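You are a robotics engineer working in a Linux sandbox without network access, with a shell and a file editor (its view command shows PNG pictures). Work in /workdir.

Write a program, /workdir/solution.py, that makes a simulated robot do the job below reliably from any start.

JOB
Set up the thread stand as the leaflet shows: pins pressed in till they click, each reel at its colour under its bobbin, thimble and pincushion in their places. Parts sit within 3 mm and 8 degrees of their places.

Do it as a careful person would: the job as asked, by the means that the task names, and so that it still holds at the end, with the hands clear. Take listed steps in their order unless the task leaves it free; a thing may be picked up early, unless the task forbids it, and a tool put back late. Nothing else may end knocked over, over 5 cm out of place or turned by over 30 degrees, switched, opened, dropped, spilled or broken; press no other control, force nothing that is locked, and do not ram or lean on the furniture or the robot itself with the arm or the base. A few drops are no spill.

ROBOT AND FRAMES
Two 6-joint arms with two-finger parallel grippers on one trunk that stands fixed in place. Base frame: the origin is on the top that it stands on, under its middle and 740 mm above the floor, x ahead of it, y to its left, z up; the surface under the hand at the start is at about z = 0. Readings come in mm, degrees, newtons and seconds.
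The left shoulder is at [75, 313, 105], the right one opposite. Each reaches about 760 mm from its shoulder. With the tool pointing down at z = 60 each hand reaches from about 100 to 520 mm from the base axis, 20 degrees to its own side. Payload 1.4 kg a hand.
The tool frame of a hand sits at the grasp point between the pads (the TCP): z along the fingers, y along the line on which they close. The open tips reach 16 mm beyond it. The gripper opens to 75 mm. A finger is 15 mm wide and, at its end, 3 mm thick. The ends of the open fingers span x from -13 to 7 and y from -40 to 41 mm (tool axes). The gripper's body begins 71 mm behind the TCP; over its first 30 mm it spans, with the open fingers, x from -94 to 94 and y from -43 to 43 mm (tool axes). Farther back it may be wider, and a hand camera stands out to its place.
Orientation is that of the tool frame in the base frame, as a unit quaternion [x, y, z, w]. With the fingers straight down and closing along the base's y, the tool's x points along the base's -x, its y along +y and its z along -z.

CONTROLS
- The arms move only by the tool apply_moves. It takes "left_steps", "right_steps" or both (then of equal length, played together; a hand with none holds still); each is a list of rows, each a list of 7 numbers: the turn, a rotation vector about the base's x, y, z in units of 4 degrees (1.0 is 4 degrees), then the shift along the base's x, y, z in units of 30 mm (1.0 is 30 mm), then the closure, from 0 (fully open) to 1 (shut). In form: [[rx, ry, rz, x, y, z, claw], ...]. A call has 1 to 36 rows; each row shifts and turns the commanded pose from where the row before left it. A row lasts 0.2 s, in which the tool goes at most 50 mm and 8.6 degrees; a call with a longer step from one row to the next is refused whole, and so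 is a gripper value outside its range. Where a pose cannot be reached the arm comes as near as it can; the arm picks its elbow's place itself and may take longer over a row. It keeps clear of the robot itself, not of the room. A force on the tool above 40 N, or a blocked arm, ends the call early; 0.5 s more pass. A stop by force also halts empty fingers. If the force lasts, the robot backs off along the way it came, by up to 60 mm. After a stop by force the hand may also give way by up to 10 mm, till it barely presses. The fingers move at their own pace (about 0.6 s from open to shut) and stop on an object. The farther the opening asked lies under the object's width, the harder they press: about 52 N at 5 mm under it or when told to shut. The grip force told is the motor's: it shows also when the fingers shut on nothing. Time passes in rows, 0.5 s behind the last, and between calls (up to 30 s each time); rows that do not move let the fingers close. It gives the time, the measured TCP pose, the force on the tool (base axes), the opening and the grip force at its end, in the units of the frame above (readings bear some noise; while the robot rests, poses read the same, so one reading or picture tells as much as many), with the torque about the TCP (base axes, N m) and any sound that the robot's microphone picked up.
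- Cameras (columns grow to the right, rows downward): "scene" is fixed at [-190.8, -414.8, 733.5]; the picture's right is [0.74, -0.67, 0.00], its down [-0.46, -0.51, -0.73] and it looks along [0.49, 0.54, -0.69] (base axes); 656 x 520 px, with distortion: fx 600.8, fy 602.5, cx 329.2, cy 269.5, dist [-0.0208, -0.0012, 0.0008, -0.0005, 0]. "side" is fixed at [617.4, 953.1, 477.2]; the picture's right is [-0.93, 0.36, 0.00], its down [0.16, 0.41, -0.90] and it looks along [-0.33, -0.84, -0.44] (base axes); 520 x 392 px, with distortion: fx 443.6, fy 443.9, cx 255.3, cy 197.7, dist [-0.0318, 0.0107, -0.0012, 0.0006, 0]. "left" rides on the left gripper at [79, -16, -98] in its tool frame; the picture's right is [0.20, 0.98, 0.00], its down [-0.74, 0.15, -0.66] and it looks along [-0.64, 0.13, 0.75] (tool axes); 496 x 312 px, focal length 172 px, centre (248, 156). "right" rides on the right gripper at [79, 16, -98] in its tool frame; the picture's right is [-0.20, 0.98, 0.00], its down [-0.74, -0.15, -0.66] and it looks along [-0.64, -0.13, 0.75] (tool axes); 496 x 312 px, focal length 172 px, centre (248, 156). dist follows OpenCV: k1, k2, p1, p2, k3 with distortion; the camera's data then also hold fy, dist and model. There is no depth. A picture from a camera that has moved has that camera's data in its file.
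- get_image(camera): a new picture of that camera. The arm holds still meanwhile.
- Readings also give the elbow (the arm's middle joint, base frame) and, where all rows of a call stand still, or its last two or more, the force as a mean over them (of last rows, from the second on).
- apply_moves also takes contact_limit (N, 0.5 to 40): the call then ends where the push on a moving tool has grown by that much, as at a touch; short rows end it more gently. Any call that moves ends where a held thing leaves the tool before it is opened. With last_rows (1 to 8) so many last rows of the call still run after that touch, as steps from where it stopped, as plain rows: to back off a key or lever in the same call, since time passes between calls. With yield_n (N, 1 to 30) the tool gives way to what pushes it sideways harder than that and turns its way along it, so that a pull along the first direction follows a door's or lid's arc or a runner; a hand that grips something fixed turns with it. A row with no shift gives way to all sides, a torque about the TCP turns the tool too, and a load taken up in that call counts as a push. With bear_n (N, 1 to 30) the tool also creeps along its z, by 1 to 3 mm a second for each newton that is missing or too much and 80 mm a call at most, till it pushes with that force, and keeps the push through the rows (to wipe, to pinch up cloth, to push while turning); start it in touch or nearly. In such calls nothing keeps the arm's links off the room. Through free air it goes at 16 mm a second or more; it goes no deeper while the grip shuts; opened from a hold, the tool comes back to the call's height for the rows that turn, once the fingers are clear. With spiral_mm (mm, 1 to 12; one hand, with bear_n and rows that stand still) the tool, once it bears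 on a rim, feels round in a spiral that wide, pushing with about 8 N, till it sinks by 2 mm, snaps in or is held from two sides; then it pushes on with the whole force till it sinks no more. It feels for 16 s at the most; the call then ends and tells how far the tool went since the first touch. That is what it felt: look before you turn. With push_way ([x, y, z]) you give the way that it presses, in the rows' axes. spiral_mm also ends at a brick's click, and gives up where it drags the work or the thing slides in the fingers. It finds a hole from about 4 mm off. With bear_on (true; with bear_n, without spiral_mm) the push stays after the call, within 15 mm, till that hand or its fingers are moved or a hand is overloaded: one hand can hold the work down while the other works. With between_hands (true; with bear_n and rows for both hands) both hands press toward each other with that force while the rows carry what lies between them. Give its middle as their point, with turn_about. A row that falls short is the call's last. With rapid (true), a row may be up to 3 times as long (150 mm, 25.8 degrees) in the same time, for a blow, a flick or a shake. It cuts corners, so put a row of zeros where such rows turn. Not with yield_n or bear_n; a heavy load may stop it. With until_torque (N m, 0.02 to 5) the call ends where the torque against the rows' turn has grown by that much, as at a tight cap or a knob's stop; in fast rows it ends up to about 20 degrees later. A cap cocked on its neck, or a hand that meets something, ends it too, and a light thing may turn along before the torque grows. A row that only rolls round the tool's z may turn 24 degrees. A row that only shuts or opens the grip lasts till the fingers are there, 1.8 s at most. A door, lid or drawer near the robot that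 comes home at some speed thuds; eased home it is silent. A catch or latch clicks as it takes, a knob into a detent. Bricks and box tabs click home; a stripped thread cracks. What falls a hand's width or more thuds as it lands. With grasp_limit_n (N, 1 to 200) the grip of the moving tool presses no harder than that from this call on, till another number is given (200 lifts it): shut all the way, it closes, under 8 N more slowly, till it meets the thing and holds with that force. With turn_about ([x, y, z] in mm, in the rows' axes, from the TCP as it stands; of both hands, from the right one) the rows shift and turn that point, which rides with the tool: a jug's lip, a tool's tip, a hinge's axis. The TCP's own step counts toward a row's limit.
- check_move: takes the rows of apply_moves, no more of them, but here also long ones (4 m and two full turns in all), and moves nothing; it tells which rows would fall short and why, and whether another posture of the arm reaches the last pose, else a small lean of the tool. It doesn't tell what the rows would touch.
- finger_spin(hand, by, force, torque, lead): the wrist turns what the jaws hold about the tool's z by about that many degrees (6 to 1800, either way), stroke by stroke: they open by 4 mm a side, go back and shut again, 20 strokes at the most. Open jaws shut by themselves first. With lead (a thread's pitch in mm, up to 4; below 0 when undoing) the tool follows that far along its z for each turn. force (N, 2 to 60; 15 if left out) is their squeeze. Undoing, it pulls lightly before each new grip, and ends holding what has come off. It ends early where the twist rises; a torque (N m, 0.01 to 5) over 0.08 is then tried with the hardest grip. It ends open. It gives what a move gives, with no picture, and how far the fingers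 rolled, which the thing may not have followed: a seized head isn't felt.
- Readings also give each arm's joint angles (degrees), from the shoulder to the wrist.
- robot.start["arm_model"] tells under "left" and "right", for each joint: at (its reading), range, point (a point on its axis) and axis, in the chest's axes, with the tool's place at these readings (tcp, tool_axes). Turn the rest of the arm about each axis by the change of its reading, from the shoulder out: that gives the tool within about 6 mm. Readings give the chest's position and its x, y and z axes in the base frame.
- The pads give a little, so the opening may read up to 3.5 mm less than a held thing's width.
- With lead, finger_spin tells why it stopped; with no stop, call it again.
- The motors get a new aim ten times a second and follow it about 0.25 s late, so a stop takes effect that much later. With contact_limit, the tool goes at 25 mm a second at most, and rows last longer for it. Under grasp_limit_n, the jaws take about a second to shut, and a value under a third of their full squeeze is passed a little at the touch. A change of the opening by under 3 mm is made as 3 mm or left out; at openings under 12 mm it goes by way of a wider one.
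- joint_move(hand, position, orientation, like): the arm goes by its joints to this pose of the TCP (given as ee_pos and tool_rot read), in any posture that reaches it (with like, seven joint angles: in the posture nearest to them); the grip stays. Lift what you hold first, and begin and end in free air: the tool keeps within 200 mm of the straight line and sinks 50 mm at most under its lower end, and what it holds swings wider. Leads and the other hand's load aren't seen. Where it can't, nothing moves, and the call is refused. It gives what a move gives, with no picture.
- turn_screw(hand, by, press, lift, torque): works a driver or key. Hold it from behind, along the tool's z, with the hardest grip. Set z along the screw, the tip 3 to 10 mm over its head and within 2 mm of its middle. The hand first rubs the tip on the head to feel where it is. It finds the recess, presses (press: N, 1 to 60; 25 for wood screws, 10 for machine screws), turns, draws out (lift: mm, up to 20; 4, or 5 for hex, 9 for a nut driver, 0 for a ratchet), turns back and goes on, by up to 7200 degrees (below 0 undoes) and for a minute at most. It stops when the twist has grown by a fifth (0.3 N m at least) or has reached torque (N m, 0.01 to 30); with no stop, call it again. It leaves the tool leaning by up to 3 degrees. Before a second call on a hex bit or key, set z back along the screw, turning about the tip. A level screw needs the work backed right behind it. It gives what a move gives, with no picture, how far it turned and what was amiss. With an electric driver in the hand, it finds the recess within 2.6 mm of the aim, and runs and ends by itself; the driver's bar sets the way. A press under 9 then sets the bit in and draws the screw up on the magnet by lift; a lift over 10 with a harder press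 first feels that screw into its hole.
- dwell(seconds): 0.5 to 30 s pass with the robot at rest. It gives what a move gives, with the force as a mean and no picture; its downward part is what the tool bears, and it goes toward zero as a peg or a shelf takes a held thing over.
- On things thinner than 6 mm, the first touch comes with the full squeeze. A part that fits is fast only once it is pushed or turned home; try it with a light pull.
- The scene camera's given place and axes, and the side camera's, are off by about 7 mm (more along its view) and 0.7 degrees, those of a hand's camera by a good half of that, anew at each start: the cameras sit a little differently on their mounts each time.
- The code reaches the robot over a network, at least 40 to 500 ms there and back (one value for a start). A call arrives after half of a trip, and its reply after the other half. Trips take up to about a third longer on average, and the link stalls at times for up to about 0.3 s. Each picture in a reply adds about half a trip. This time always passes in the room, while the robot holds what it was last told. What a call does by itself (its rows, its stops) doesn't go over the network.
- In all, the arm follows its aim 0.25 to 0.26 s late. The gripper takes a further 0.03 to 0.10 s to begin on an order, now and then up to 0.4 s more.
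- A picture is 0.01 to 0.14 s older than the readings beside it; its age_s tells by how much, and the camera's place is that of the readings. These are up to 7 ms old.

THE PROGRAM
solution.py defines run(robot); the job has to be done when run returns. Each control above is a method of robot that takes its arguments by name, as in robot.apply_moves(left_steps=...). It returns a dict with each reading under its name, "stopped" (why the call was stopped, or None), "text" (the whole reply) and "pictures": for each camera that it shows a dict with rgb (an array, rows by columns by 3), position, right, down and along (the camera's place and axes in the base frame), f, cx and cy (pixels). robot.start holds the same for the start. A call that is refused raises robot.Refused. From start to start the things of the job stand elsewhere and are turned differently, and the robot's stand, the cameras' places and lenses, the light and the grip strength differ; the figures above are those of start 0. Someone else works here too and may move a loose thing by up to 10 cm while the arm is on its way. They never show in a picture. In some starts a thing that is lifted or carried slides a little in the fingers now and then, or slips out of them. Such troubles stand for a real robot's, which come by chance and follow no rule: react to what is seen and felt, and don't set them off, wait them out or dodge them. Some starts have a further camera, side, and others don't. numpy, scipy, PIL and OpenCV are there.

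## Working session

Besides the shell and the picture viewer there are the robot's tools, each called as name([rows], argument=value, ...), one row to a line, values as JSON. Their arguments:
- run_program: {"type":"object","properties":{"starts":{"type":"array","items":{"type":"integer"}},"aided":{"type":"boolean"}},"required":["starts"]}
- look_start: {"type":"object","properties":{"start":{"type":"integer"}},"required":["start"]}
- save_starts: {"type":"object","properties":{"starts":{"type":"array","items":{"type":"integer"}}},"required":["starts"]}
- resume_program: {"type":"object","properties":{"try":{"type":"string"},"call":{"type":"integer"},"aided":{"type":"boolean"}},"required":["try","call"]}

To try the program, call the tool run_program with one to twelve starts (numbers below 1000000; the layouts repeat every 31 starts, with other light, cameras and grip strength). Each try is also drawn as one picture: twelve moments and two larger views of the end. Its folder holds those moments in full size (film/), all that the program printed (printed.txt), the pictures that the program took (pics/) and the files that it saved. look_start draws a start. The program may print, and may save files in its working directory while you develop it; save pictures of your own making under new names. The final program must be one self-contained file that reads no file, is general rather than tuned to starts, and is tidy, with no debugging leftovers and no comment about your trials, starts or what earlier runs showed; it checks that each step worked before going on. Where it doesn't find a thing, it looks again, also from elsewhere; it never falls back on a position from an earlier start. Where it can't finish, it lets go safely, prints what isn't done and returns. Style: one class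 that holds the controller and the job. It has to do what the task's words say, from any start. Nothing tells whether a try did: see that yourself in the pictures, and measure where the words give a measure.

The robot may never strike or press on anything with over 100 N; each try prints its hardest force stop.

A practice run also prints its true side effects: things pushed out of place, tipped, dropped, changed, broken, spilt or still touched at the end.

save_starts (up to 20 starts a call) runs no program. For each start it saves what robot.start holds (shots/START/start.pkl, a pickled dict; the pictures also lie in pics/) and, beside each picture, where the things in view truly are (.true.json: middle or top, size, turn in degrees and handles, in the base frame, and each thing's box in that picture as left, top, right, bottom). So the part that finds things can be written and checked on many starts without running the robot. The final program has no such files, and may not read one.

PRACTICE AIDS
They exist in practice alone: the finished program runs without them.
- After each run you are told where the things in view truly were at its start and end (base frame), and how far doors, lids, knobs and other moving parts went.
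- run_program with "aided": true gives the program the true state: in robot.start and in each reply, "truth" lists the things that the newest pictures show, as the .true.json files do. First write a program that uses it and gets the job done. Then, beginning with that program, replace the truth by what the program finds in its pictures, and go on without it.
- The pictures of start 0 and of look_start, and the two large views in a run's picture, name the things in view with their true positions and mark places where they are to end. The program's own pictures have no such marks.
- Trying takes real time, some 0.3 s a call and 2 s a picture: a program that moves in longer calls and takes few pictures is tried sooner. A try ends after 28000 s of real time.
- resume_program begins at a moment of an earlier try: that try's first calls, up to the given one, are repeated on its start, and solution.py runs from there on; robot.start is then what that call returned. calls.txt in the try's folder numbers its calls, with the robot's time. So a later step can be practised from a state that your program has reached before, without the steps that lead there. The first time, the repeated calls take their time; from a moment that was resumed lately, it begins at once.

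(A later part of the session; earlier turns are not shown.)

View /workdir/tmp/map0.png

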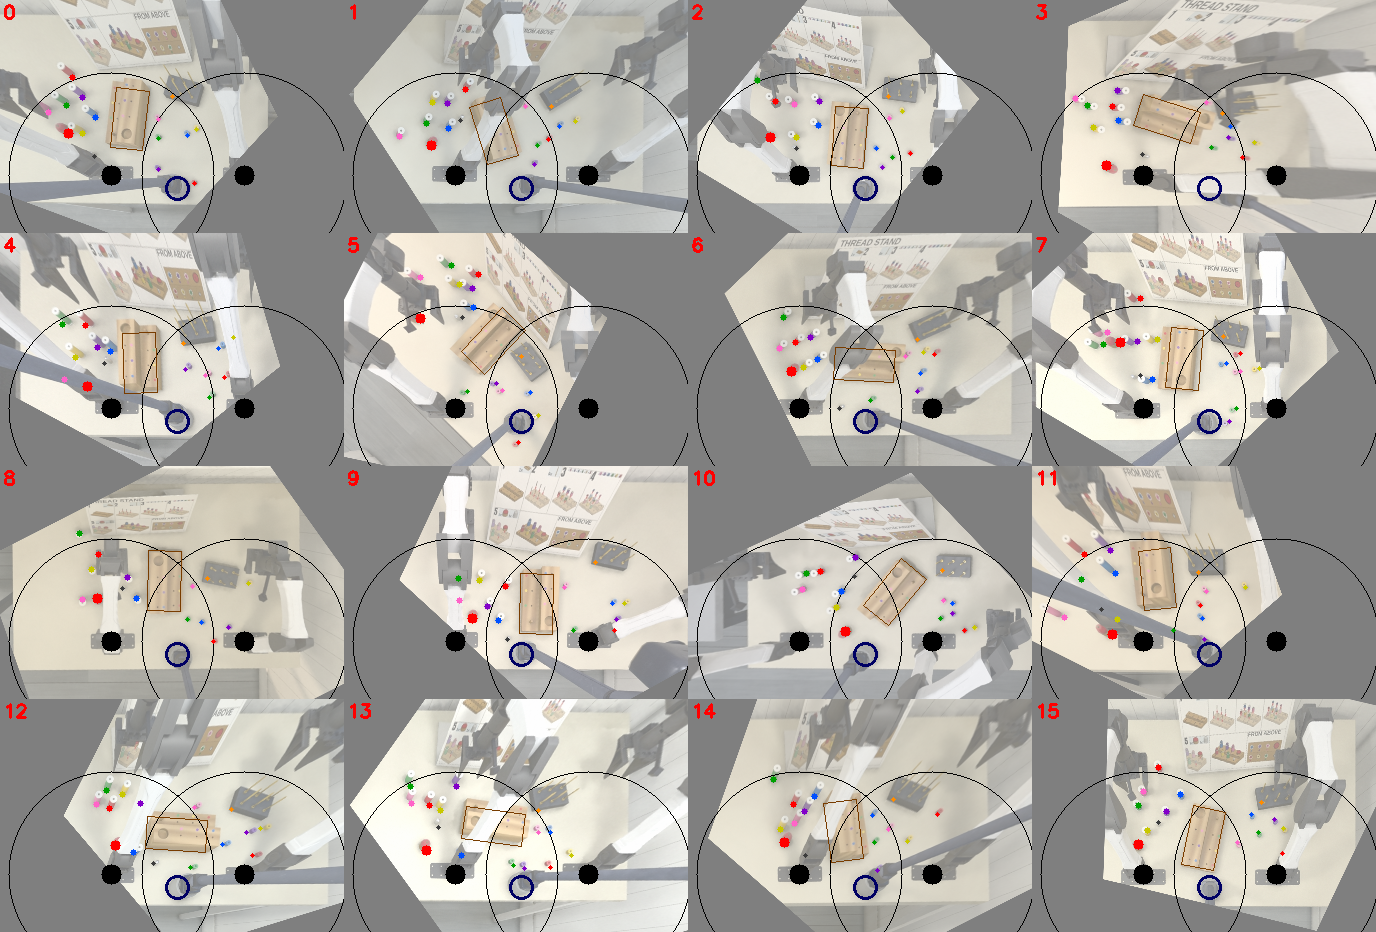

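View /workdir/tmp/map16.png

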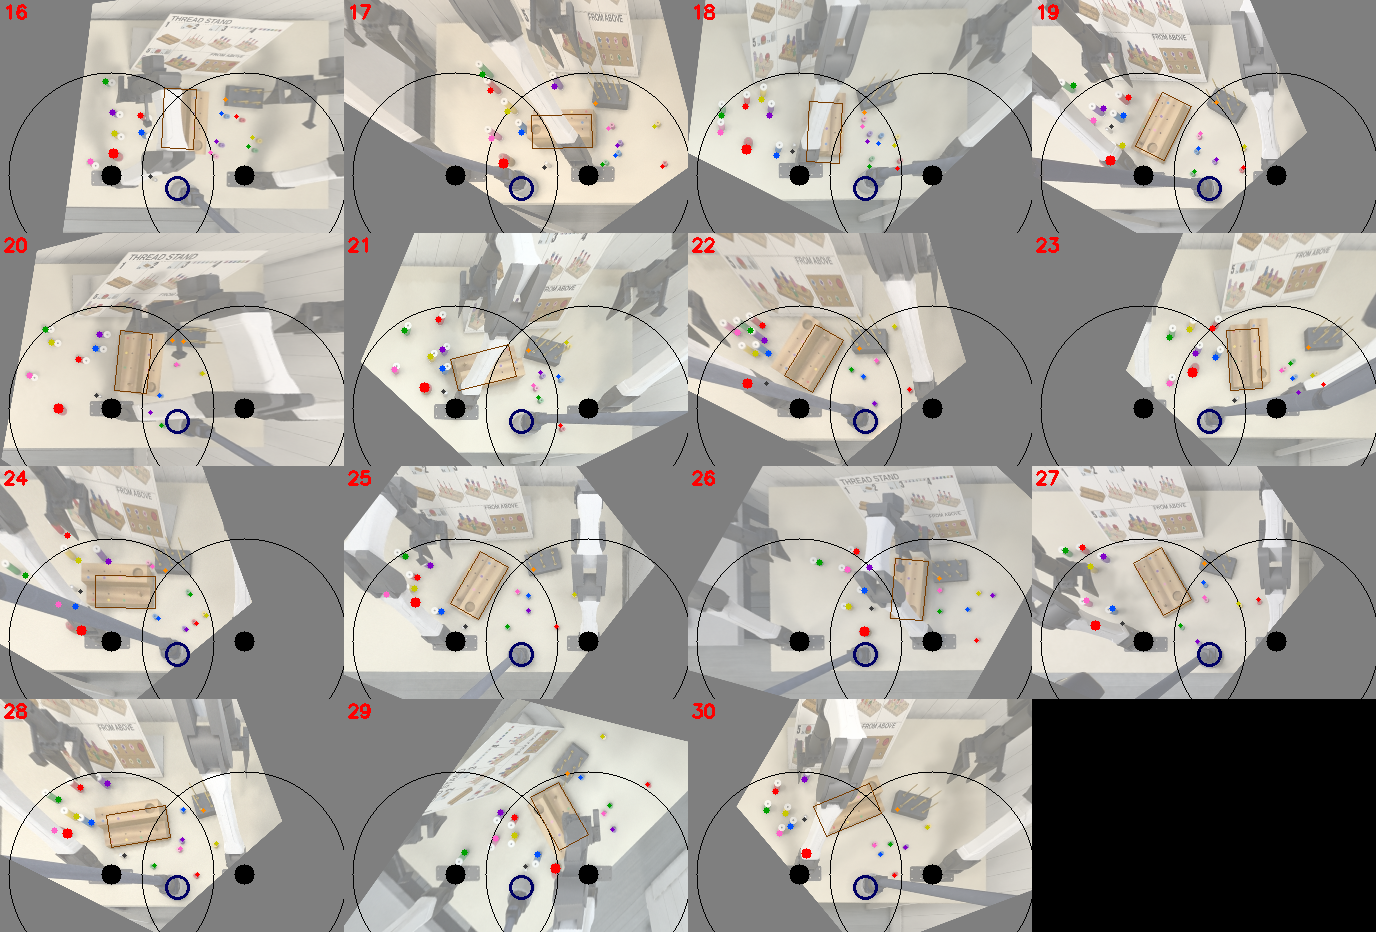

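```bash
cd /workdir; cat > tmp/kin0.py <<'E'
import pickle,numpy as np
from scipy.spatial.transform import Rotation as Ro
np.set_printoptions(precision=3,suppress=True,linewidth=160)
def load(i): return pickle.load(open(f'/workdir/shots/{i}/start.pkl','rb'))
def fk(m,q):
    R=np.eye(3);t=np.zeros(3);P=[];A=[]
    for p,a,q0,qq in zip(m['point'],m['axis'],m['at'],q):
        p=np.array(p);a=np.array(a)
        P.append(R@p+t);A.append(R@a)
        if np.linalg.norm(a)<.5: continue
        r=Ro.from_rotvec(a/np.linalg.norm(a)*np.radians(qq-q0)).as_matrix()
        t=R@(p-r@p)+t;R=R@r
    return R@m['tcp']+t,R@np.array(m['tool_axes']).T,np.array(P),np.array(A)
for h in ('left','right'):
  for i in (0,1,5):
    s=load(i);m=s['arm_model'][h]
    p,R,P,A=fk(m,[0,0,0,90,90,90,0]);print(h,i,p,R.ravel(),s['chest position'],s['chest axes']);print(np.hstack([P,A]))
m=load(0)['arm_model']
for i in range(12):
    s=load(i)
    for h in ('left','right'):
        p,R,_,_=fk(m[h],s[h+'_joint angles'])
        print(i,h,np.array(s[h+'_ee_pos']),p+s['chest position']-s[h+'_ee_pos'],np.degrees(Ro.from_matrix(R@Ro.from_quat(s[h+'_tool_rot']).as_matrix().T).as_rotvec()),end=' ')
        c=s['pictures'][h];Rt=Ro.from_quat(s[h+'_tool_rot']).as_matrix()
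        print(Rt.T@(c['position']-s[h+'_ee_pos']),Rt.T@c['along'],c['f'],c['cx'],c['cy'],c['rgb'].shape,c.get('dist'))
E
python3 tmp/kin0.py
```

```text
left 0 [281.007 299.958  83.761] [-1.  0. -0.  0.  1. -0.  0. -0. -1.] [-0.1, 0.1, 105.1] [[1.0, 0.0, 0.0], [0.0, 1.0, 0.0], [0.0, 0.0, 1.0]]
[[ 60.    300.    -40.9     0.      0.     -1.   ]
 [ 80.025 299.934   0.      0.      1.      0.   ]
 [ 80.025 299.934   0.      0.      0.      0.   ]
 [ 80.024 300.01  264.003   0.      1.      0.   ]
 [324.996 299.955 324.044   0.      1.      0.   ]
 [364.534 299.992 250.044   1.     -0.      0.   ]
 [324.971 300.009 214.743   0.      0.      1.   ]]
left 1 [280.997 299.985  83.736] [-1.  0. -0.  0.  1. -0.  0.  0. -1.] [-0.1, -0.1, 105.0] [[1.0, 0.0, 0.0], [0.0, 1.0, 0.0], [0.0, 0.0, 1.0]]
[[ 60.    300.    -40.9     0.      0.     -1.   ]
 [ 80.001 299.985   0.      0.      1.      0.   ]
 [ 80.001 299.985   0.      0.      0.      0.   ]
 [ 80.02  299.935 264.056   0.      1.      0.   ]
 [325.045 299.967 324.042   0.      1.      0.   ]
 [364.518 300.023 250.052   1.     -0.     -0.   ]
 [324.978 300.019 214.73    0.      0.      1.   ]]
left 5 [280.996 300.03   83.753] [-1.  0. -0.  0.  1.  0.  0.  0. -1.] [0.0, 0.1, 105.1] [[1.0, 0.0, 0.0], [0.0, 1.0, 0.0], [0.0, 0.0, 1.0]]
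[[ 60.    300.    -40.9     0.      0.     -1.   ]
 [ 80.001 299.971   0.      0.      1.      0.   ]
 [ 80.001 299.971   0.      0.      0.      0.   ]
 [ 79.936 299.939 264.017   0.      1.      0.   ]
 [325.01  299.994 324.027   0.      1.      0.   ]
 [364.431 300.023 250.01    1.     -0.     -0.   ]
 [324.967 299.978 214.717   0.     -0.      1.   ]]
right 0 [ 281.067 -299.983   83.742] [-1. -0.  0.  0.  1.  0. -0.  0. -1.] [-0.1, 0.1, 105.1] [[1.0, 0.0, 0.0], [0.0, 1.0, 0.0], [0.0, 0.0, 1.0]]
[[  60.    -300.     -40.9      0.       0.       1.   ]
 [  80.001 -299.985    0.      -0.       1.       0.   ]
 [  80.001 -299.985    0.       0.       0.       0.   ]
 [  80.015 -299.974  263.995   -0.       1.       0.   ]
 [ 325.012 -300.003  324.026   -0.       1.       0.   ]
 [ 364.474 -299.948  250.038   -1.      -0.      -0.   ]
 [ 324.983 -299.975  214.678    0.       0.      -1.   ]]
right 1 [ 280.993 -300.029   83.73 ] [-1. -0. -0. -0.  1. -0.  0. -0. -1.] [-0.1, -0.1, 105.0] [[1.0, 0.0, 0.0], [0.0, 1.0, 0.0], [0.0, 0.0, 1.0]]
[[  60.    -300.     -40.9      0.       0.       1.   ]
 [  80.001 -299.971    0.      -0.       1.       0.   ]
 [  80.001 -299.971    0.       0.       0.       0.   ]
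 [  80.016 -299.978  264.084   -0.       1.       0.   ]
 [ 325.026 -299.931  324.003   -0.       1.       0.   ]
 [ 364.519 -299.949  249.981   -1.      -0.       0.   ]
 [ 324.983 -299.942  214.75    -0.      -0.      -1.   ]]
right 5 [ 280.942 -299.984   83.701] [-1.  0. -0.  0.  1. -0.  0. -0. -1.] [0.0, 0.1, 105.1] [[1.0, 0.0, 0.0], [0.0, 1.0, 0.0], [0.0, 0.0, 1.0]]
[[  60.    -300.     -40.9      0.       0.       1.   ]
 [  80.    -299.948   -0.      -0.       1.       0.   ]
 [  80.    -299.948    0.       0.       0.       0.   ]
 [  79.983 -299.941  263.99    -0.       1.      -0.   ]
 [ 325.009 -299.984  324.027   -0.       1.      -0.   ]
 [ 364.447 -299.986  250.028   -1.      -0.       0.   ]
 [ 324.952 -299.956  214.689   -0.      -0.      -1.   ]]
0 left [244.6 492.3 111.7] [-0.116  0.211  0.396] [-0.04   0.025 -0.152] [ 78.491 -16.043 -97.786] [-0.643  0.132  0.755] 172.2 248.0 156.0 (312, 496, 3) None
0 right [ 398.  -294.9  119.2] [-0.083 -0.039  0.184] [-0.089 -0.117  0.024] [ 79.213  17.371 -96.898] [-0.644 -0.134  0.754] 172.2 248.0 156.0 (312, 496, 3) None
1 left [397.9 295.1 112.5] [-0.443  0.108  0.22 ] [-0.052  0.003  0.081] [ 78.611 -16.135 -97.914] [-0.643  0.133  0.754] 172.2 248.0 156.0 (312, 496, 3) None
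1 right [ 397.5 -295.5  119.1] [0.003 0.22  0.271] [ 0.036 -0.132  0.052] [ 79.685  16.966 -97.101] [-0.644 -0.132  0.754] 172.2 248.0 156.0 (312, 496, 3) None
2 left [396.  295.5 112.3] [-0.293  0.196  0.63 ] [-0.15  -0.041  0.084] [ 78.405 -16.137 -97.856] [-0.644  0.132  0.754] 172.2 248.0 156.0 (312, 496, 3) None
2 right [ 397.  -296.   119.2] [-0.421 -0.142  0.547] [ 0.05  -0.048 -0.061] [ 79.634  17.324 -96.581] [-0.644 -0.134  0.753] 172.2 248.0 156.0 (312, 496, 3) None
3 left [395.7 295.5 112.5] [ 0.314 -0.077 -0.424] [-0.048 -0.056 -0.032] [ 78.429 -16.281 -97.502] [-0.642  0.133  0.755] 172.2 248.0 156.0 (312, 496, 3) None
3 right [ 396.7 -295.8  118.9] [ 0.622 -0.178  0.019] [ 0.043 -0.148  0.008] [ 78.568  17.334 -96.683] [-0.643 -0.133  0.755] 172.2 248.0 156.0 (312, 496, 3) None
4 left [394.6 295.1 117.1] [ 0.181 -0.058 -0.01 ] [-0.032 -0.084 -0.03 ] [ 78.432 -16.481 -97.665] [-0.643  0.132  0.754] 172.2 248.0 156.0 (312, 496, 3) None
4 right [ 397.6 -295.2  119.3] [-0.071 -0.073 -0.468] [ 0.028  0.097 -0.021] [ 79.309  16.939 -96.786] [-0.642 -0.134  0.755] 172.2 248.0 156.0 (312, 496, 3) None
5 left [397.5 295.3 118.4] [ 0.212 -0.183  0.058] [-0.039  0.018 -0.034] [ 78.844 -16.473 -97.731] [-0.643  0.134  0.754] 172.2 248.0 156.0 (312, 496, 3) None
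5 right [ 398.7 -301.2  126.5] [-0.059 -0.056  0.273] [ 0.026  0.006 -0.009] [ 77.853  15.889 -97.278] [-0.643 -0.132  0.754] 172.2 248.0 156.0 (312, 496, 3) None
6 left [392.  295.6 107.3] [ 0.056 -0.065  0.354] [-0.154 -0.058  0.102] [ 78.36  -16.196 -97.479] [-0.643  0.133  0.754] 172.2 248.0 156.0 (312, 496, 3) None
6 right [ 398.3 -295.4  119.4] [0.341 0.174 0.01 ] [0.042 0.026 0.025] [ 79.524  16.377 -97.323] [-0.641 -0.132  0.756] 172.2 248.0 156.0 (312, 496, 3) None
7 left [392.4 295.2 123.3] [0.049 0.443 0.034] [0.062 0.056 0.082] [ 78.    -16.142 -97.71 ] [-0.643  0.134  0.754] 172.2 248.0 156.0 (312, 496, 3) None
7 right [ 400.  -295.6  126.2] [-0.087  0.44  -0.116] [-0.073  0.056 -0.059] [ 78.765  17.418 -97.207] [-0.643 -0.135  0.754] 172.2 248.0 156.0 (312, 496, 3) None
8 left [398.1 294.8 107.3] [ 0.099 -0.1    0.178] [-0.026  0.033 -0.019] [ 78.415 -16.227 -97.863] [-0.642  0.132  0.755] 172.2 248.0 156.0 (312, 496, 3) None
8 right [ 397.2 -295.5  119.1] [ 0.114 -0.175 -0.19 ] [ 0.012  0.068 -0.123] [ 78.924  17.242 -97.358] [-0.642 -0.135  0.755] 172.2 248.0 156.0 (312, 496, 3) None
9 left [392.5 295.3 117. ] [-0.075 -0.047 -0.357] [-0.04   0.057 -0.03 ] [ 78.623 -15.685 -97.492] [-0.642  0.134  0.755] 172.2 248.0 156.0 (312, 496, 3) None
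9 right [ 189.2 -629.   119. ] [ 0.109  0.233 -0.207] [ 0.076 -0.041  0.058] [ 79.624  15.495 -96.904] [-0.643 -0.132  0.754] 172.2 248.0 156.0 (312, 496, 3) None
10 left [394.3 295.7 115. ] [-0.027  0.031 -0.273] [-0.032  0.116 -0.045] [ 78.765 -16.525 -97.656] [-0.641  0.132  0.756] 172.2 248.0 156.0 (312, 496, 3) None
10 right [ 189.4 -629.6  116. ] [ 0.375 -0.278  0.465] [-0.094 -0.027 -0.058] [ 77.703  16.179 -96.939] [-0.641 -0.135  0.756] 172.2 248.0 156.0 (312, 496, 3) None
11 left [397.  294.6 119.4] [-0.181  0.311 -0.109] [-0.021 -0.024  0.098] [ 78.57  -16.183 -97.545] [-0.643  0.133  0.754] 172.2 248.0 156.0 (312, 496, 3) None
11 right [ 395.8 -295.7  125.5] [-0.253 -0.213 -0.277] [-0.074  0.067  0.025] [ 79.9    16.471 -96.665] [-0.642 -0.133  0.755] 172.2 248.0 156.0 (312, 496, 3) None
```

```bash
cd /workdir; cat > solution.py <<'E'
import time, numpy as np
def run(robot):
    print([a for a in dir(robot) if not a.startswith('__')])
    print(list(robot.start))
    def call(n,**k):
        t=time.time()
        try: r=getattr(robot,n)(**k)
        except robot.Refused as e:
            print(n,'REFUSED',e); return
        print('---',n,round(time.time()-t,2),list(r.keys()),list(r.get('pictures',{})))
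        print(r['text'])
        return r
    call('apply_moves',left_steps=[[0,0,0,0,0,1,0]]*3)
    call('apply_moves',left_steps=[[0,0,0,0.3,-1,0,0]]*8+[[0]*7]*3)
    call('get_image',camera='left')
    call('dwell',seconds=1)
    call('check_move',left_steps=[[0,0,0,10,0,0,0]])
    call('check_move',left_steps=[[0,0,0,1,0,0,0]])
    call('joint_move',hand='left',position=[300,200,170],orientation=[0,1,0,0])
    call('get_image',camera='left')
    r=call('apply_moves',left_steps=[[0,0,0,0,0,0,1]])
    print(r.get('truth'))
E
```

```text
(no output)
```

run_program(starts=[0], aided=true)

```text
start 0: the program ran to its end; ended at 9 s after 9 calls; force stops 0; side effects: none; picture: runs/003_start0/film.png
truly, at the start (base frame, mm): thread stand middle [313.0, 216.0, 24.0], turned 174.0 degrees; red cotton reel middle [500.0, 475.0, 21.0], turned 40.0 degrees; red wound bobbin middle [24.0, -76.0, 6.0], turned -153.0 degrees; yellow cotton reel middle [248.0, 429.0, 21.0], turned 73.0 degrees; yellow wound bobbin middle [266.0, -85.0, 6.0], turned -110.0 degrees; green cotton reel middle [377.0, 500.0, 21.0], turned 87.0 degrees; green wound bobbin middle [225.0, 85.0, 6.0], turned -89.0 degrees; blue cotton reel middle [322.0, 370.0, 21.0], turned 65.0 degrees; blue wound bobbin middle [242.0, -42.0, 6.0], turned -119.0 degrees; purple cotton reel middle [411.0, 427.0, 21.0], turned 94.0 degrees; purple wound bobbin middle [88.0, 87.0, 6.0], turned 45.0 degrees; pink cotton reel middle [345.0, 582.0, 21.0], turned -160.0 degrees; pink wound bobbin middle [311.0, 87.0, 6.0], turned -68.0 degrees; steel thimble middle [145.0, 373.0, 11.0], turned -79.0 degrees; red pincushion middle [249.0, 493.0, 19.0], turned -66.0 degrees; brass reel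 pin middle [415.0, 26.0, 48.0], turned -106.0 degrees
truly, at the end (base frame, mm): thread stand middle [313.0, 216.0, 24.0], turned 174.0 degrees; red cotton reel middle [500.0, 475.0, 21.0], turned 40.0 degrees; red wound bobbin middle [24.0, -76.0, 6.0], turned -153.0 degrees; yellow cotton reel middle [248.0, 429.0, 21.0], turned 73.0 degrees; yellow wound bobbin middle [266.0, -85.0, 6.0], turned -110.0 degrees; green cotton reel middle [377.0, 500.0, 21.0], turned 87.0 degrees; green wound bobbin middle [225.0, 85.0, 6.0], turned -89.0 degrees; blue cotton reel middle [322.0, 370.0, 21.0], turned 65.0 degrees; blue wound bobbin middle [242.0, -42.0, 6.0], turned -119.0 degrees; purple cotton reel middle [411.0, 427.0, 21.0], turned 94.0 degrees; purple wound bobbin middle [88.0, 87.0, 6.0], turned 45.0 degrees; pink cotton reel middle [345.0, 582.0, 21.0], turned -160.0 degrees; pink wound bobbin middle [311.0, 87.0, 6.0], turned -68.0 degrees; red pincushion middle [249.0, 493.0, 19.0], turned -66.0 degrees; brass reel pin middle [415.0, 26.0, 48.0], turned -106.0 degrees; brass reel pin middle [402.0, -22.0, 48.0], turned -106.0 degrees
, 26.3, 0.0, 73.7, 81.6, 89.5, 0.7]
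right_elbow: [197.2, -299.0, 341.9]
left joints allow a turn about the tool's z of: [140.0, -100.0]
chest position: [-0.1, 0.1, 105.1]
chest axes: [[1.0, 0.0, 0.0], [0.0, 1.0, 0.0], [0.0, 0.0, 1.0]]
[{'name': 'thread stand', 'centre': [313.0, 216.0, 24.0], 'size': [270.0, 147.0, 48.0], 'yaw': 174.0, 'tilt': 0, 'foot_top_z': [0.0, 48.0]}, {'name': 'red cotton reel', 'centre': [500.0, 475.0, 21.0], 'size': [30.0, 29.0, 42.0], 'yaw': 40.0, 'tilt': 0, 'foot_top_z': [0.0, 42.0]}, {'name': 'red wound bobbin', 'centre': [24.0, -76.0, 6.0], 'size': [21.0, 20.0, 12.0], 'yaw': -153.0, 'tilt': 0, 'foot_top_z': [0.0, 12.0]}, {'name': 'yellow cotton reel', 'centre': [248.0, 429.0, 21.0], 'size': [30.0, 29.0, 42.0], 'yaw': 73.0, 'tilt': 0, 'foot_top_z': [0.0, 42.0]}, {'name': 'yellow wound bobbin', 'centre': [266.0, -85.0, 6.0], 'size': [21.0, 20.0, 12.0], 'yaw': -110.0, 'tilt': 0, 'foot_top_z': [0.0, 12.0]}, {'name': 'green cotton reel', 'centre': [377.0, 500.0, 21.0], 'size': [30.0, 29.0, 42.0], 'yaw': 87.0, 'tilt': 0, 'foot_top_z': [0.0, 42.0]}, {'name': 'green wound bobbin', 'centre': [225.0, 85.0, 6.0], 'size': [21.0, 20.0, 12.0], 'yaw': -89.0, 'tilt': 0, 'foot_top_z': [0.0, 12.0]}, {'name': 'blue cotton reel', 'centre': [322.0, 370.0, 21.0], 'size': [30.0, 29.0, 42.0], 'yaw': 65.0, 'tilt': 0, 'foot_top_z': [0.0, 42.0]}, {'name': 'blue wound bobbin', 'centre': [242.0, -42.0, 6.0], 'size': [21.0, 20.0, 12.0], 'yaw': -119.0, 'tilt': 0, 'foot_top_z': [0.0, 12.0]}, {'name': 'purple cotton reel', 'centre': [411.0, 427.0, 21.0], 'size': [30.0, 29.0, 42.0], 'yaw': 94.0, 'tilt': 0, 'foot_top_z': [0.0, 42.0]}, {'name': 'purple wound bobbin', 'centre': [88.0, 87.0, 6.0], 'size': [21.0, 20.0, 12.0], 'yaw': 45.0, 'tilt': 0, 'foot_top_z': [0.0, 12.0]}, {'name': 'pink cotton reel', 'centre': [345.0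, 582.0, 21.0], 'size': [30.0, 29.0, 42.0], 'yaw': -160.0, 'tilt': 0, 'foot_top_z': [0.0, 42.0]}, {'name': 'pink wound bobbin', 'centre': [311.0, 87.0, 6.0], 'size': [21.0, 20.0, 12.0], 'yaw': -68.0, 'tilt': 0, 'foot_top_z': [0.0, 12.0]}, {'name': 'steel thimble', 'centre': [145.0, 373.0, 11.0], 'size': [19.0, 19.0, 22.0], 'yaw': -79.0, 'tilt': 0, 'foot_top_z': [0.0, 22.0]}, {'name': 'red pincushion', 'centre': [249.0, 493.0, 19.0], 'size': [42.0, 42.0, 37.0], 'yaw': -66.0, 'tilt': 0, 'foot_top_z': [0.0, 37.0]}, {'name': 'brass reel pin', 'centre': [415.0, 26.0, 48.0], 'size': [11.0, 11.0, 79.0], 'yaw': -106.0, 'tilt': 0, 'foot_top_z': [8.0, 87.0]}]
```

```bash
cd /workdir; ls -R runs/003_start0 | head -50; cut -c1-400 runs/003_start0/printed.txt | grep -v "^right_\|^chest"; cat runs/003_start0/calls.txt
```

```text
runs/003_start0:
calls.txt
film
film.png
pics
printed.txt
solution.py

runs/003_start0/film:
00_0s.png
01_0s.png
02_0s.png
03_6s.png
04_6s.png
05_6s.png
06_6s.png
07_6s.png
08_6s.png
09_9s.png
10_9s.png
11_9s.png

runs/003_start0/pics:
000_left.json
000_left.png
000_right.json
000_right.png
000_scene.json
000_scene.png
000_side.json
000_side.png
003_left.json
003_left.png
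009_left.json
009_left.png
['Refused', '_answer', '_n', 'start']
['stopped', 'text', 'time_s', 'left_ee_pos', 'left_tool_rot', 'left_ft_force', 'left_moment', 'left_finger_gap', 'left_grip_force', 'left_joint angles', 'left_elbow', 'right_ee_pos', 'right_tool_rot', 'right_ft_force', 'right_moment', 'right_finger_gap', 'right_grip_force', 'right_joint angles', 'right_elbow', 'chest position', 'chest axes', 'truth', 'pictures', 'arm_model']
--- apply_moves 0.36 ['stopped', 'text', 'time_s', 'left_ee_pos', 'left_tool_rot', 'left_ft_force', 'left_moment', 'left_finger_gap', 'left_grip_force', 'left_joint angles', 'left_elbow', 'left hand out of reach, approached as far as the arm can', 'right_ee_pos', 'right_tool_rot', 'right_ft_force', 'right_moment', 'right_finger_gap', 'right_grip_force', 'right_joint angles', 'right_elbow', "left j
time_s: 1.2
left_ee_pos: [244.2, 491.1, 177.1]
left_tool_rot: [-0.003, 1.0, 0.004, 0.001]
left_ft_force: [-1.4, -0.7, -0.8]
left_moment: [0.0, 0.02, -0.04]
left_finger_gap: 74.9
left_grip_force: 0.1
left_joint angles: [-39.8, 6.3, 0.0, 86.0, 87.3, 90.4, -39.5]
left_elbow: [97.9, 331.2, 367.0]
left hand out of reach, approached as far as the arm can: row 3 (row 3: joint 4 at its end (1 is at the shoulder); short by 25.0 mm and 0.0 degrees)
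left joints allow a turn about the tool's z of: [80.0, -170.0]
--- apply_moves 0.72 ['stopped', 'text', 'time_s', 'left_ee_pos', 'left_tool_rot', 'left_ft_force', 'left_mean force', 'left_moment', 'left_finger_gap', 'left_grip_force', 'left_joint angles', 'left_elbow', 'right_ee_pos', 'right_tool_rot', 'right_ft_force', 'right_mean force', 'right_moment', 'right_finger_gap', 'right_grip_force', 'right_joint angles', 'right_elbow', "left joints allow a turn ab
time_s: 4.1
left_ee_pos: [315.7, 252.1, 175.9]
left_tool_rot: [0.0, 1.0, -0.005, 0.001]
left_ft_force: [-1.3, 0.4, -0.9]
left_mean force: [-1.51, 0.21, -1.26]
left_moment: [-0.01, -0.02, -0.01]
left_finger_gap: 74.9
left_grip_force: 0.0
left_joint angles: [8.7, 7.8, 0.0, 84.6, 87.5, 89.4, 8.8]
left_elbow: [115.1, 291.9, 366.9]
left joints allow a turn about the tool's z of: [0.0, -110.0]
--- get_image 0.51 ['stopped', 'text', 'taken', 'truth', 'pictures'] ['left']
taken
--- dwell 0.4 ['stopped', 'text', 'time_s', 'left_ee_pos', 'left_tool_rot', 'left_ft_force', 'left_mean force', 'left_moment', 'left_finger_gap', 'left_grip_force', 'left_joint angles', 'left_elbow', 'right_ee_pos', 'right_tool_rot', 'right_ft_force', 'right_mean force', 'right_moment', 'right_finger_gap', 'right_grip_force', 'right_joint angles', 'right_elbow', 'chest position', 'chest axes', 'tr
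time_s: 6.0
left_ee_pos: [315.8, 252.1, 176.0]
left_tool_rot: [0.0, 1.0, -0.005, 0.001]
left_ft_force: [-1.6, 0.9, -0.7]
left_mean force: [-1.04, 0.43, -0.92]
left_moment: [-0.04, -0.04, -0.01]
left_finger_gap: 74.9
left_grip_force: 0.1
left_joint angles: [8.7, 7.8, 0.0, 84.6, 87.5, 89.4, 8.8]
left_elbow: [115.1, 291.9, 366.9]
--- check_move 0.34 ['stopped', 'text', 'left hand would fall short', 'truth', 'pictures'] []
left hand would fall short: row 1 (row 1: joint 4 at its end (1 is at the shoulder); short by 300.0 mm and 0.0 degrees; no clear posture reaches the last pose from here)
--- check_move 0.1 ['stopped', 'text', 'left hand would fall short', 'truth', 'pictures'] []
left hand would fall short: row 1 (row 1: joint 4 at its end (1 is at the shoulder); short by 21.0 mm and 0.0 degrees; no clear posture reaches the last pose from here; it does with the tool turned by [-15.0, 0.0, 0.0] degrees about the base axes)
--- joint_move 0.32 ['stopped', 'text', 'time_s', 'left_ee_pos', 'left_tool_rot', 'left_ft_force', 'left_moment', 'left_finger_gap', 'left_grip_force', 'left_joint angles', 'left_elbow', 'right_ee_pos', 'right_tool_rot', 'right_ft_force', 'right_moment', 'right_finger_gap', 'right_grip_force', 'right_joint angles', 'right_elbow', 'chest position', 'chest axes', 'truth', 'pictures'] []
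time_s: 7.2
left_ee_pos: [300.2, 198.0, 170.0]
left_tool_rot: [0.002, 1.0, -0.005, -0.004]
left_ft_force: [1.5, -0.1, -0.5]
left_moment: [-0.02, 0.0, -0.04]
left_finger_gap: 74.9
left_grip_force: 0.0
left_joint angles: [19.4, 7.6, 0.0, 86.3, 86.4, 89.3, 19.2]
left_elbow: [112.0, 282.2, 366.9]
--- get_image 0.31 ['stopped', 'text', 'taken', 'truth', 'pictures'] ['left']
taken
--- apply_moves 0.4 ['stopped', 'text', 'time_s', 'left_ee_pos', 'left_tool_rot', 'left_ft_force', 'left_mean force', 'left_moment', 'left_finger_gap', 'left_grip_force', 'left_joint angles', 'left_elbow', 'right_ee_pos', 'right_tool_rot', 'right_ft_force', 'right_mean force', 'right_moment', 'right_finger_gap', 'right_grip_force', 'right_joint angles', 'right_elbow', "left joints allow a turn abo
time_s: 8.7
left_ee_pos: [300.0, 198.9, 169.5]
left_tool_rot: [0.001, 1.0, -0.003, -0.005]
left_ft_force: [1.5, -0.9, -0.3]
left_mean force: [0.97, -0.21, 0.45]
left_moment: [-0.02, 0.01, 0.0]
left_finger_gap: 0.0
left_grip_force: 29.9
left_joint angles: [19.4, 7.6, 0.0, 86.4, 86.4, 89.6, 19.3]
left_elbow: [112.0, 282.2, 366.9]
left joints allow a turn about the tool's z of: [140.0, -100.0]
[{'name': 'thread stand', 'centre': [313.0, 216.0, 24.0], 'size': [270.0, 147.0, 48.0], 'yaw': 174.0, 'tilt': 0, 'foot_top_z': [0.0, 48.0]}, {'name': 'red cotton reel', 'centre': [500.0, 475.0, 21.0], 'size': [30.0, 29.0, 42.0], 'yaw': 40.0, 'tilt': 0, 'foot_top_z': [0.0, 42.0]}, {'name': 'red wound bobbin', 'centre': [24.0, -76.0, 6.0], 'size': [21.0, 20.0, 12.0], 'yaw': -153.0, 'tilt': 0, 'foot_
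1 1.2 s apply_moves
2 4.1 s apply_moves
3 4.2 s get_image
4 6.0 s dwell
5 6.1 s check_move
6 6.2 s check_move
7 7.2 s joint_move
8 7.4 s get_image
9 8.7 s apply_moves
```

```bash
cd /workdir; python3 -c "
import cv2,numpy as np
a=cv2.imread('runs/003_start0/pics/003_left.png');b=cv2.imread('runs/003_start0/film/11_9s.png');print(b.shape)
cv2.imwrite('tmp/a.png',cv2.resize(a,None,fx=3,fy=3,interpolation=cv2.INTER_CUBIC))"
```

```text
(400, 640, 3)
```

View /workdir/tmp/a.png

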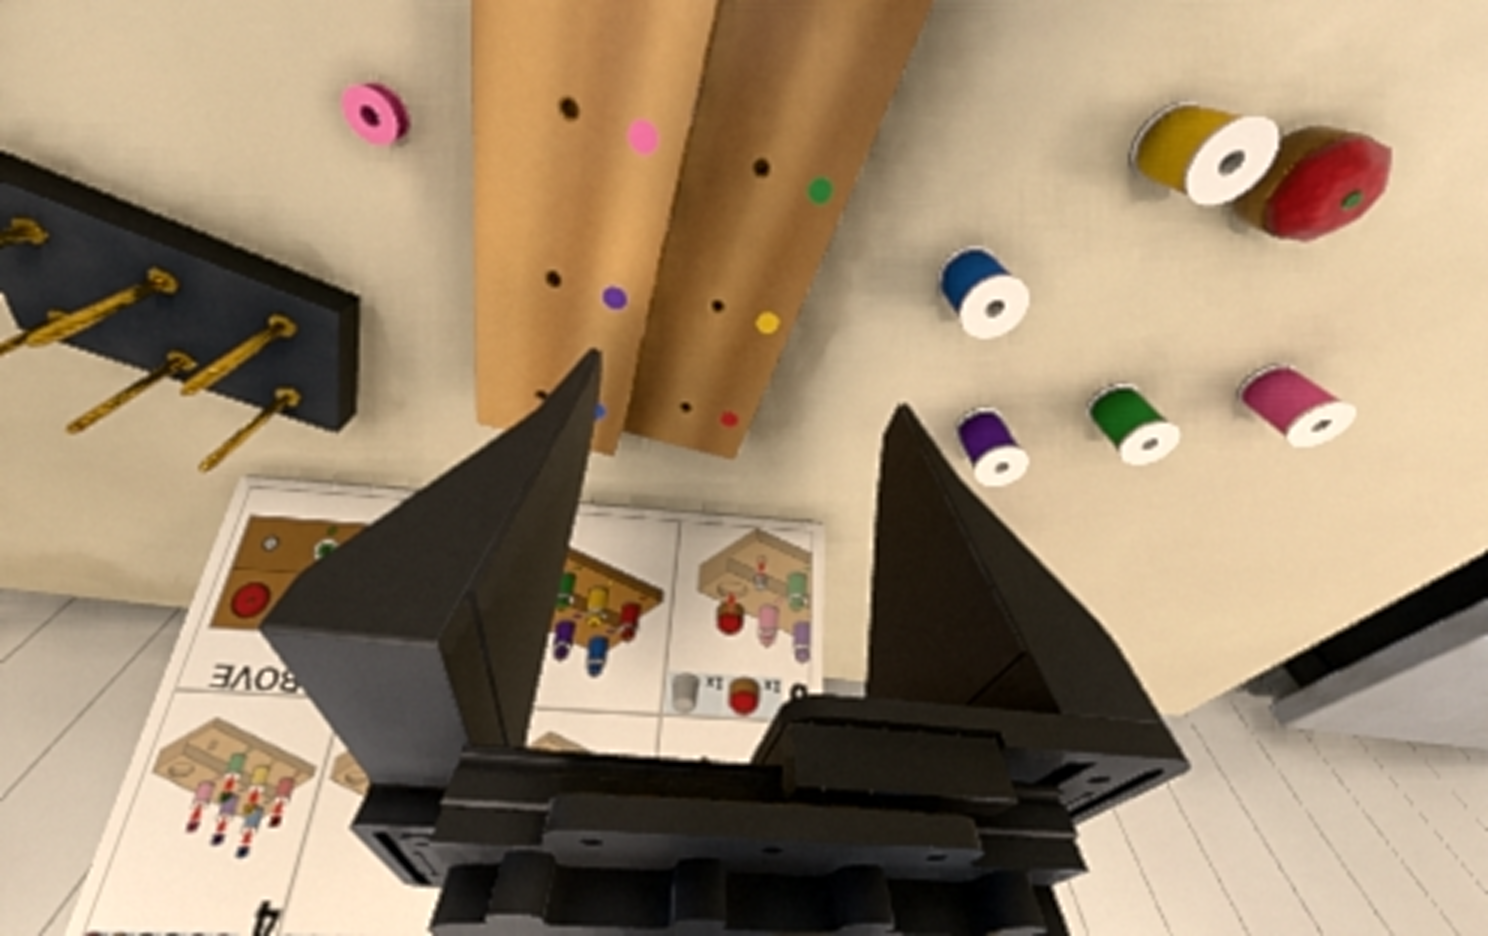

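View /workdir/runs/003_start0/film.png

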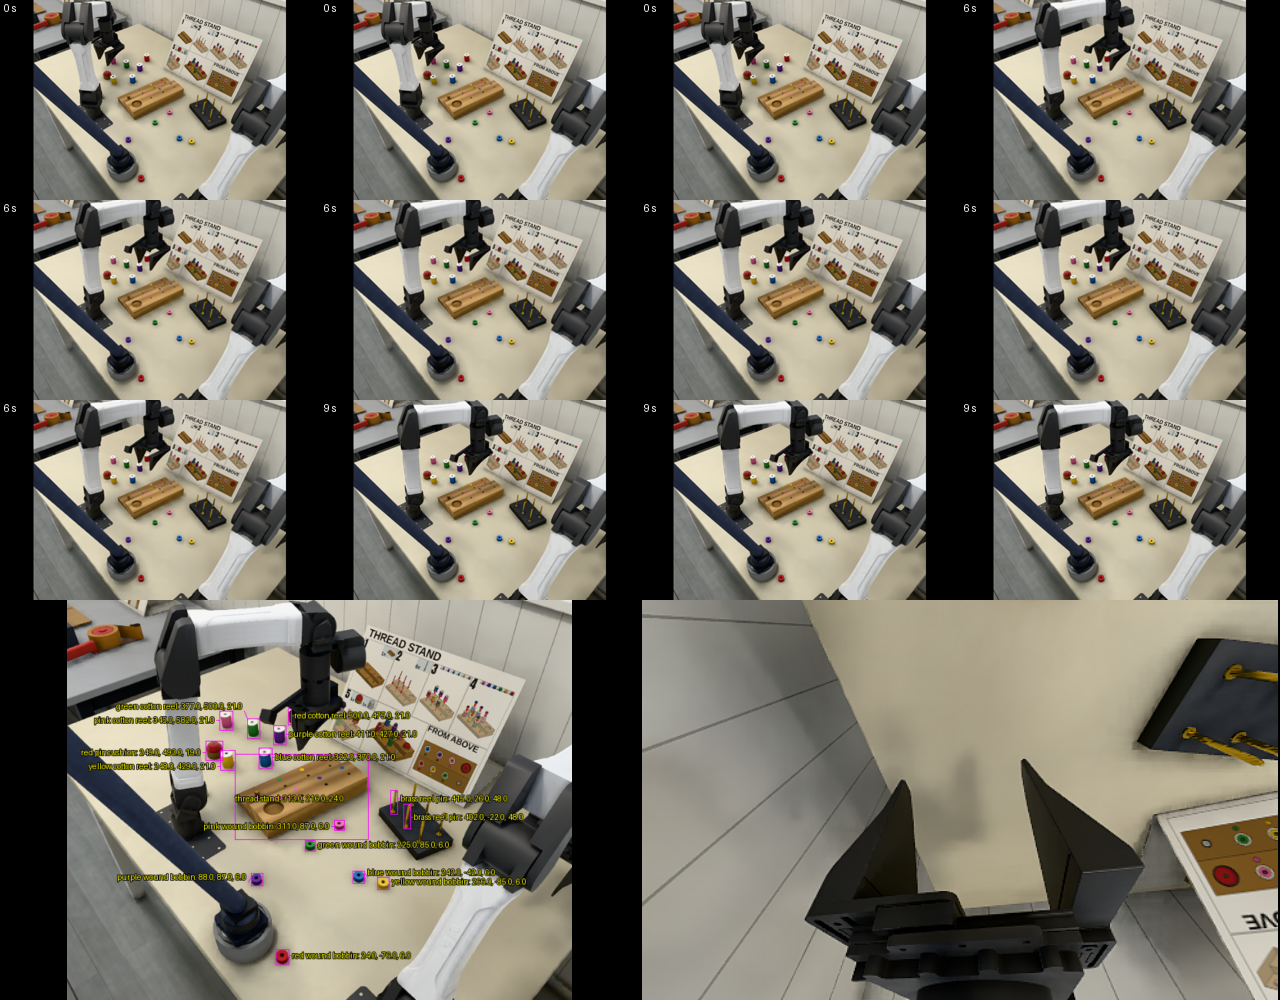

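```bash
cd /workdir; mkdir -p lib; cat > lib/kin.py <<'E'
import numpy as np, pickle, time
from scipy.spatial.transform import Rotation as Ro
D=np.pi/180
def Rx(a): c,s=np.cos(a),np.sin(a); return np.array([[1,0,0],[0,c,-s],[0,s,c]])
def Ry(a): c,s=np.cos(a),np.sin(a); return np.array([[c,0,s],[0,1,0],[-s,0,c]])
def Rz(a): c,s=np.cos(a),np.sin(a); return np.array([[c,-s,0],[s,c,0],[0,0,1]])
def rv(R): return Ro.from_matrix(R).as_rotvec()
def rm(v): return Ro.from_rotvec(v).as_matrix()
DOWN=np.diag([-1.,1,-1])
SIDE={'left':1,'right':-1}
def canon(h,q):
    "joint readings (deg) -> canonical radians about z,y,y,y,x,z"
    s=SIDE[h]
    return np.array([-s*q[0],q[1],q[3]-90,q[4]-90,s*(q[5]-90),s*q[6]])*D
def uncanon(h,c):
    s=SIDE[h];c=np.array(c)/D
    return np.array([-s*c[0],c[1],0,c[2]+90,c[3]+90,s*c[4]+90,s*c[5]])
LINK=np.array([[20,0,105],[0,0,264],[245,0,60],[0,0,-74],[0,0,0],[-44,0,-166.25]],float)
AX=[2,1,1,1,0,2]
def fk(h,c,full=False):
    p=np.array([60.,300*SIDE[h],0]);R=np.eye(3);P=[];A=[];Rs=[]
    for i in range(6):
        P.append(p);A.append(R[:,AX[i]])
        R=R@(Rx,Ry,Rz)[AX[i]](c[i]);p=p+R@LINK[i];Rs.append(R)
    if full: return p,R@DOWN,np.array(P),np.array(A),Rs
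    return p,R@DOWN
def ik(h,p,R):
    R0=R@DOWN
    W=p-R0@LINK[5]-[60,300*SIDE[h],0]
    q1=np.arctan2(W[1],W[0])
    M=Rz(-q1)@R0
    a=np.arcsin(-M[1,2]);pt=np.arctan2(M[0,2],M[2,2]);b=np.arctan2(M[1,0],M[1,1])
    x=np.hypot(W[0],W[1])+74*np.sin(pt)-20;z=W[2]+74*np.cos(pt)-105
    d=np.hypot(x,z);L1=264;L2=np.hypot(245,60)
    c=(d*d+L1*L1-L2*L2)/(2*d*L1)
    if abs(c)>1: return None
    q2=np.arctan2(x,z)-np.arccos(c)
    q3=np.pi-np.arccos((L1*L1+L2*L2-d*d)/(2*L1*L2))-np.arctan2(245,60)
    return np.array([q1,q2,q3,pt-q2-q3,a,b])
RANGE=np.array([[-148,173],[-88,118],[-1,1],[2,175],[-88,88],[2,178],[-118,118]])
def margin(h,c):
    if c is None: return -99
    q=uncanon(h,c); m=np.minimum(q-RANGE[:,0],RANGE[:,1]-q); m[2]=99
    return m.min()
def tool(yaw,tilt=0,roll=0):
    "yaw: direction the camera looks to; tilt>0: fingers lean that way"
    return Rz(yaw*D)@Ry(-tilt*D)@Rx(roll*D)@DOWN
def pose(r,h): return np.array(r[h+'_ee_pos'],float),Ro.from_quat(r[h+'_tool_rot']).as_matrix()
E
cat > tmp/e1.py <<'E'
def run(robot):
    log=[]
    rng=np.random.default_rng(1)
    T={t['name']:t for t in robot.start['truth']}
    st=np.array(T['thread stand']['centre'])
    last=robot.start
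    for h in ('left','right'):
        base=np.array([60,300*SIDE[h],0])
        if np.linalg.norm((st-base)[:2])>480: continue
        p0,R0=pose(robot.start,h)
        cp,cR=p0.copy(),R0.copy()
        def go(p,R,g=0):
            nonlocal cp,cR
            w=rv(R@cR.T);d=p-cp
            n=int(max(1,np.ceil(np.linalg.norm(d)/25),np.ceil(np.linalg.norm(w)/D/6)))
            r=robot.apply_moves(**{h+'_steps':[list(w/D/4/n)+list(d/30/n)+[g]]*n+[[0]*6+[g]]*2})
            cp,cR=p.copy(),R.copy()
            if r['stopped'] or 'reach' in r['text']: print(r['text'])
            return r
        go(np.array([p0[0],p0[1],150]),R0)
        k=0
        while k<45:
            yaw=np.degrees(np.arctan2(*(st-base)[1::-1]))+rng.uniform(-90,90)
            R=tool(yaw,rng.uniform(-10,20),rng.uniform(-12,12))
            p=st+np.array([rng.uniform(-90,90),rng.uniform(-90,90),0])+Rz(yaw*D)@[40,0,0];p[2]=rng.uniform(115,170)
            if p[0]>400: continue
            if any(margin(h,ik(h,cp+(p-cp)*s,rm(rv(R@cR.T)*s)@cR))<3 for s in np.linspace(.1,1,10)): continue
            if 'short' in robot.check_move(**{h+'_steps':[list(rv(R@cR.T)/D/4)+list((p-cp)/30)+[0]]})['text']: continue
            r=go(p,R)
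            im=robot.get_image(camera=h)
            log.append(dict(h=h,cmd=(p,R),r=r,pic=im['pictures'][h]));k+=1
        go(np.array([p0[0],p0[1],150]),R0)
    pickle.dump(dict(start=robot.start,log=log),open('log.pkl','wb'))
E
cat lib/kin.py tmp/e1.py > solution.py
python3 - <<'E'
import sys;sys.path.insert(0,'/workdir/lib')
from kin import *
s=pickle.load(open('/workdir/shots/0/start.pkl','rb'))
for h in SIDE:
    c=canon(h,s[h+'_joint angles']);p,R=fk(h,c);print(p,s[h+'_ee_pos'],uncanon(h,ik(h,*pose(s,h))).round(2),s[h+'_joint angles'])
import cv2
ims=[]
for i in range(12):
    s=pickle.load(open(f'/workdir/shots/{i}/start.pkl','rb'));ims.append(s['pictures']['left']['rgb'][90:,70:420])
cv2.imwrite('/workdir/tmp/a.png',np.vstack([np.hstack(ims[4*r:4*r+4]) for r in range(3)])[...,::-1])
E
```

```text
[244.55890458 492.46308904 111.98061273] [244.6, 492.3, 111.7] [-39.88   5.86   0.   101.5   72.59  90.41 -39.54] [-39.9, 5.9, 0.0, 101.4, 72.7, 90.4, -39.7]
[ 397.9499356  -295.06236579  119.30022648] [398.0, -294.9, 119.2] [ 0.48 26.43  0.   73.56 81.73 89.41  0.7 ] [0.5, 26.3, 0.0, 73.7, 81.6, 89.5, 0.7]
```

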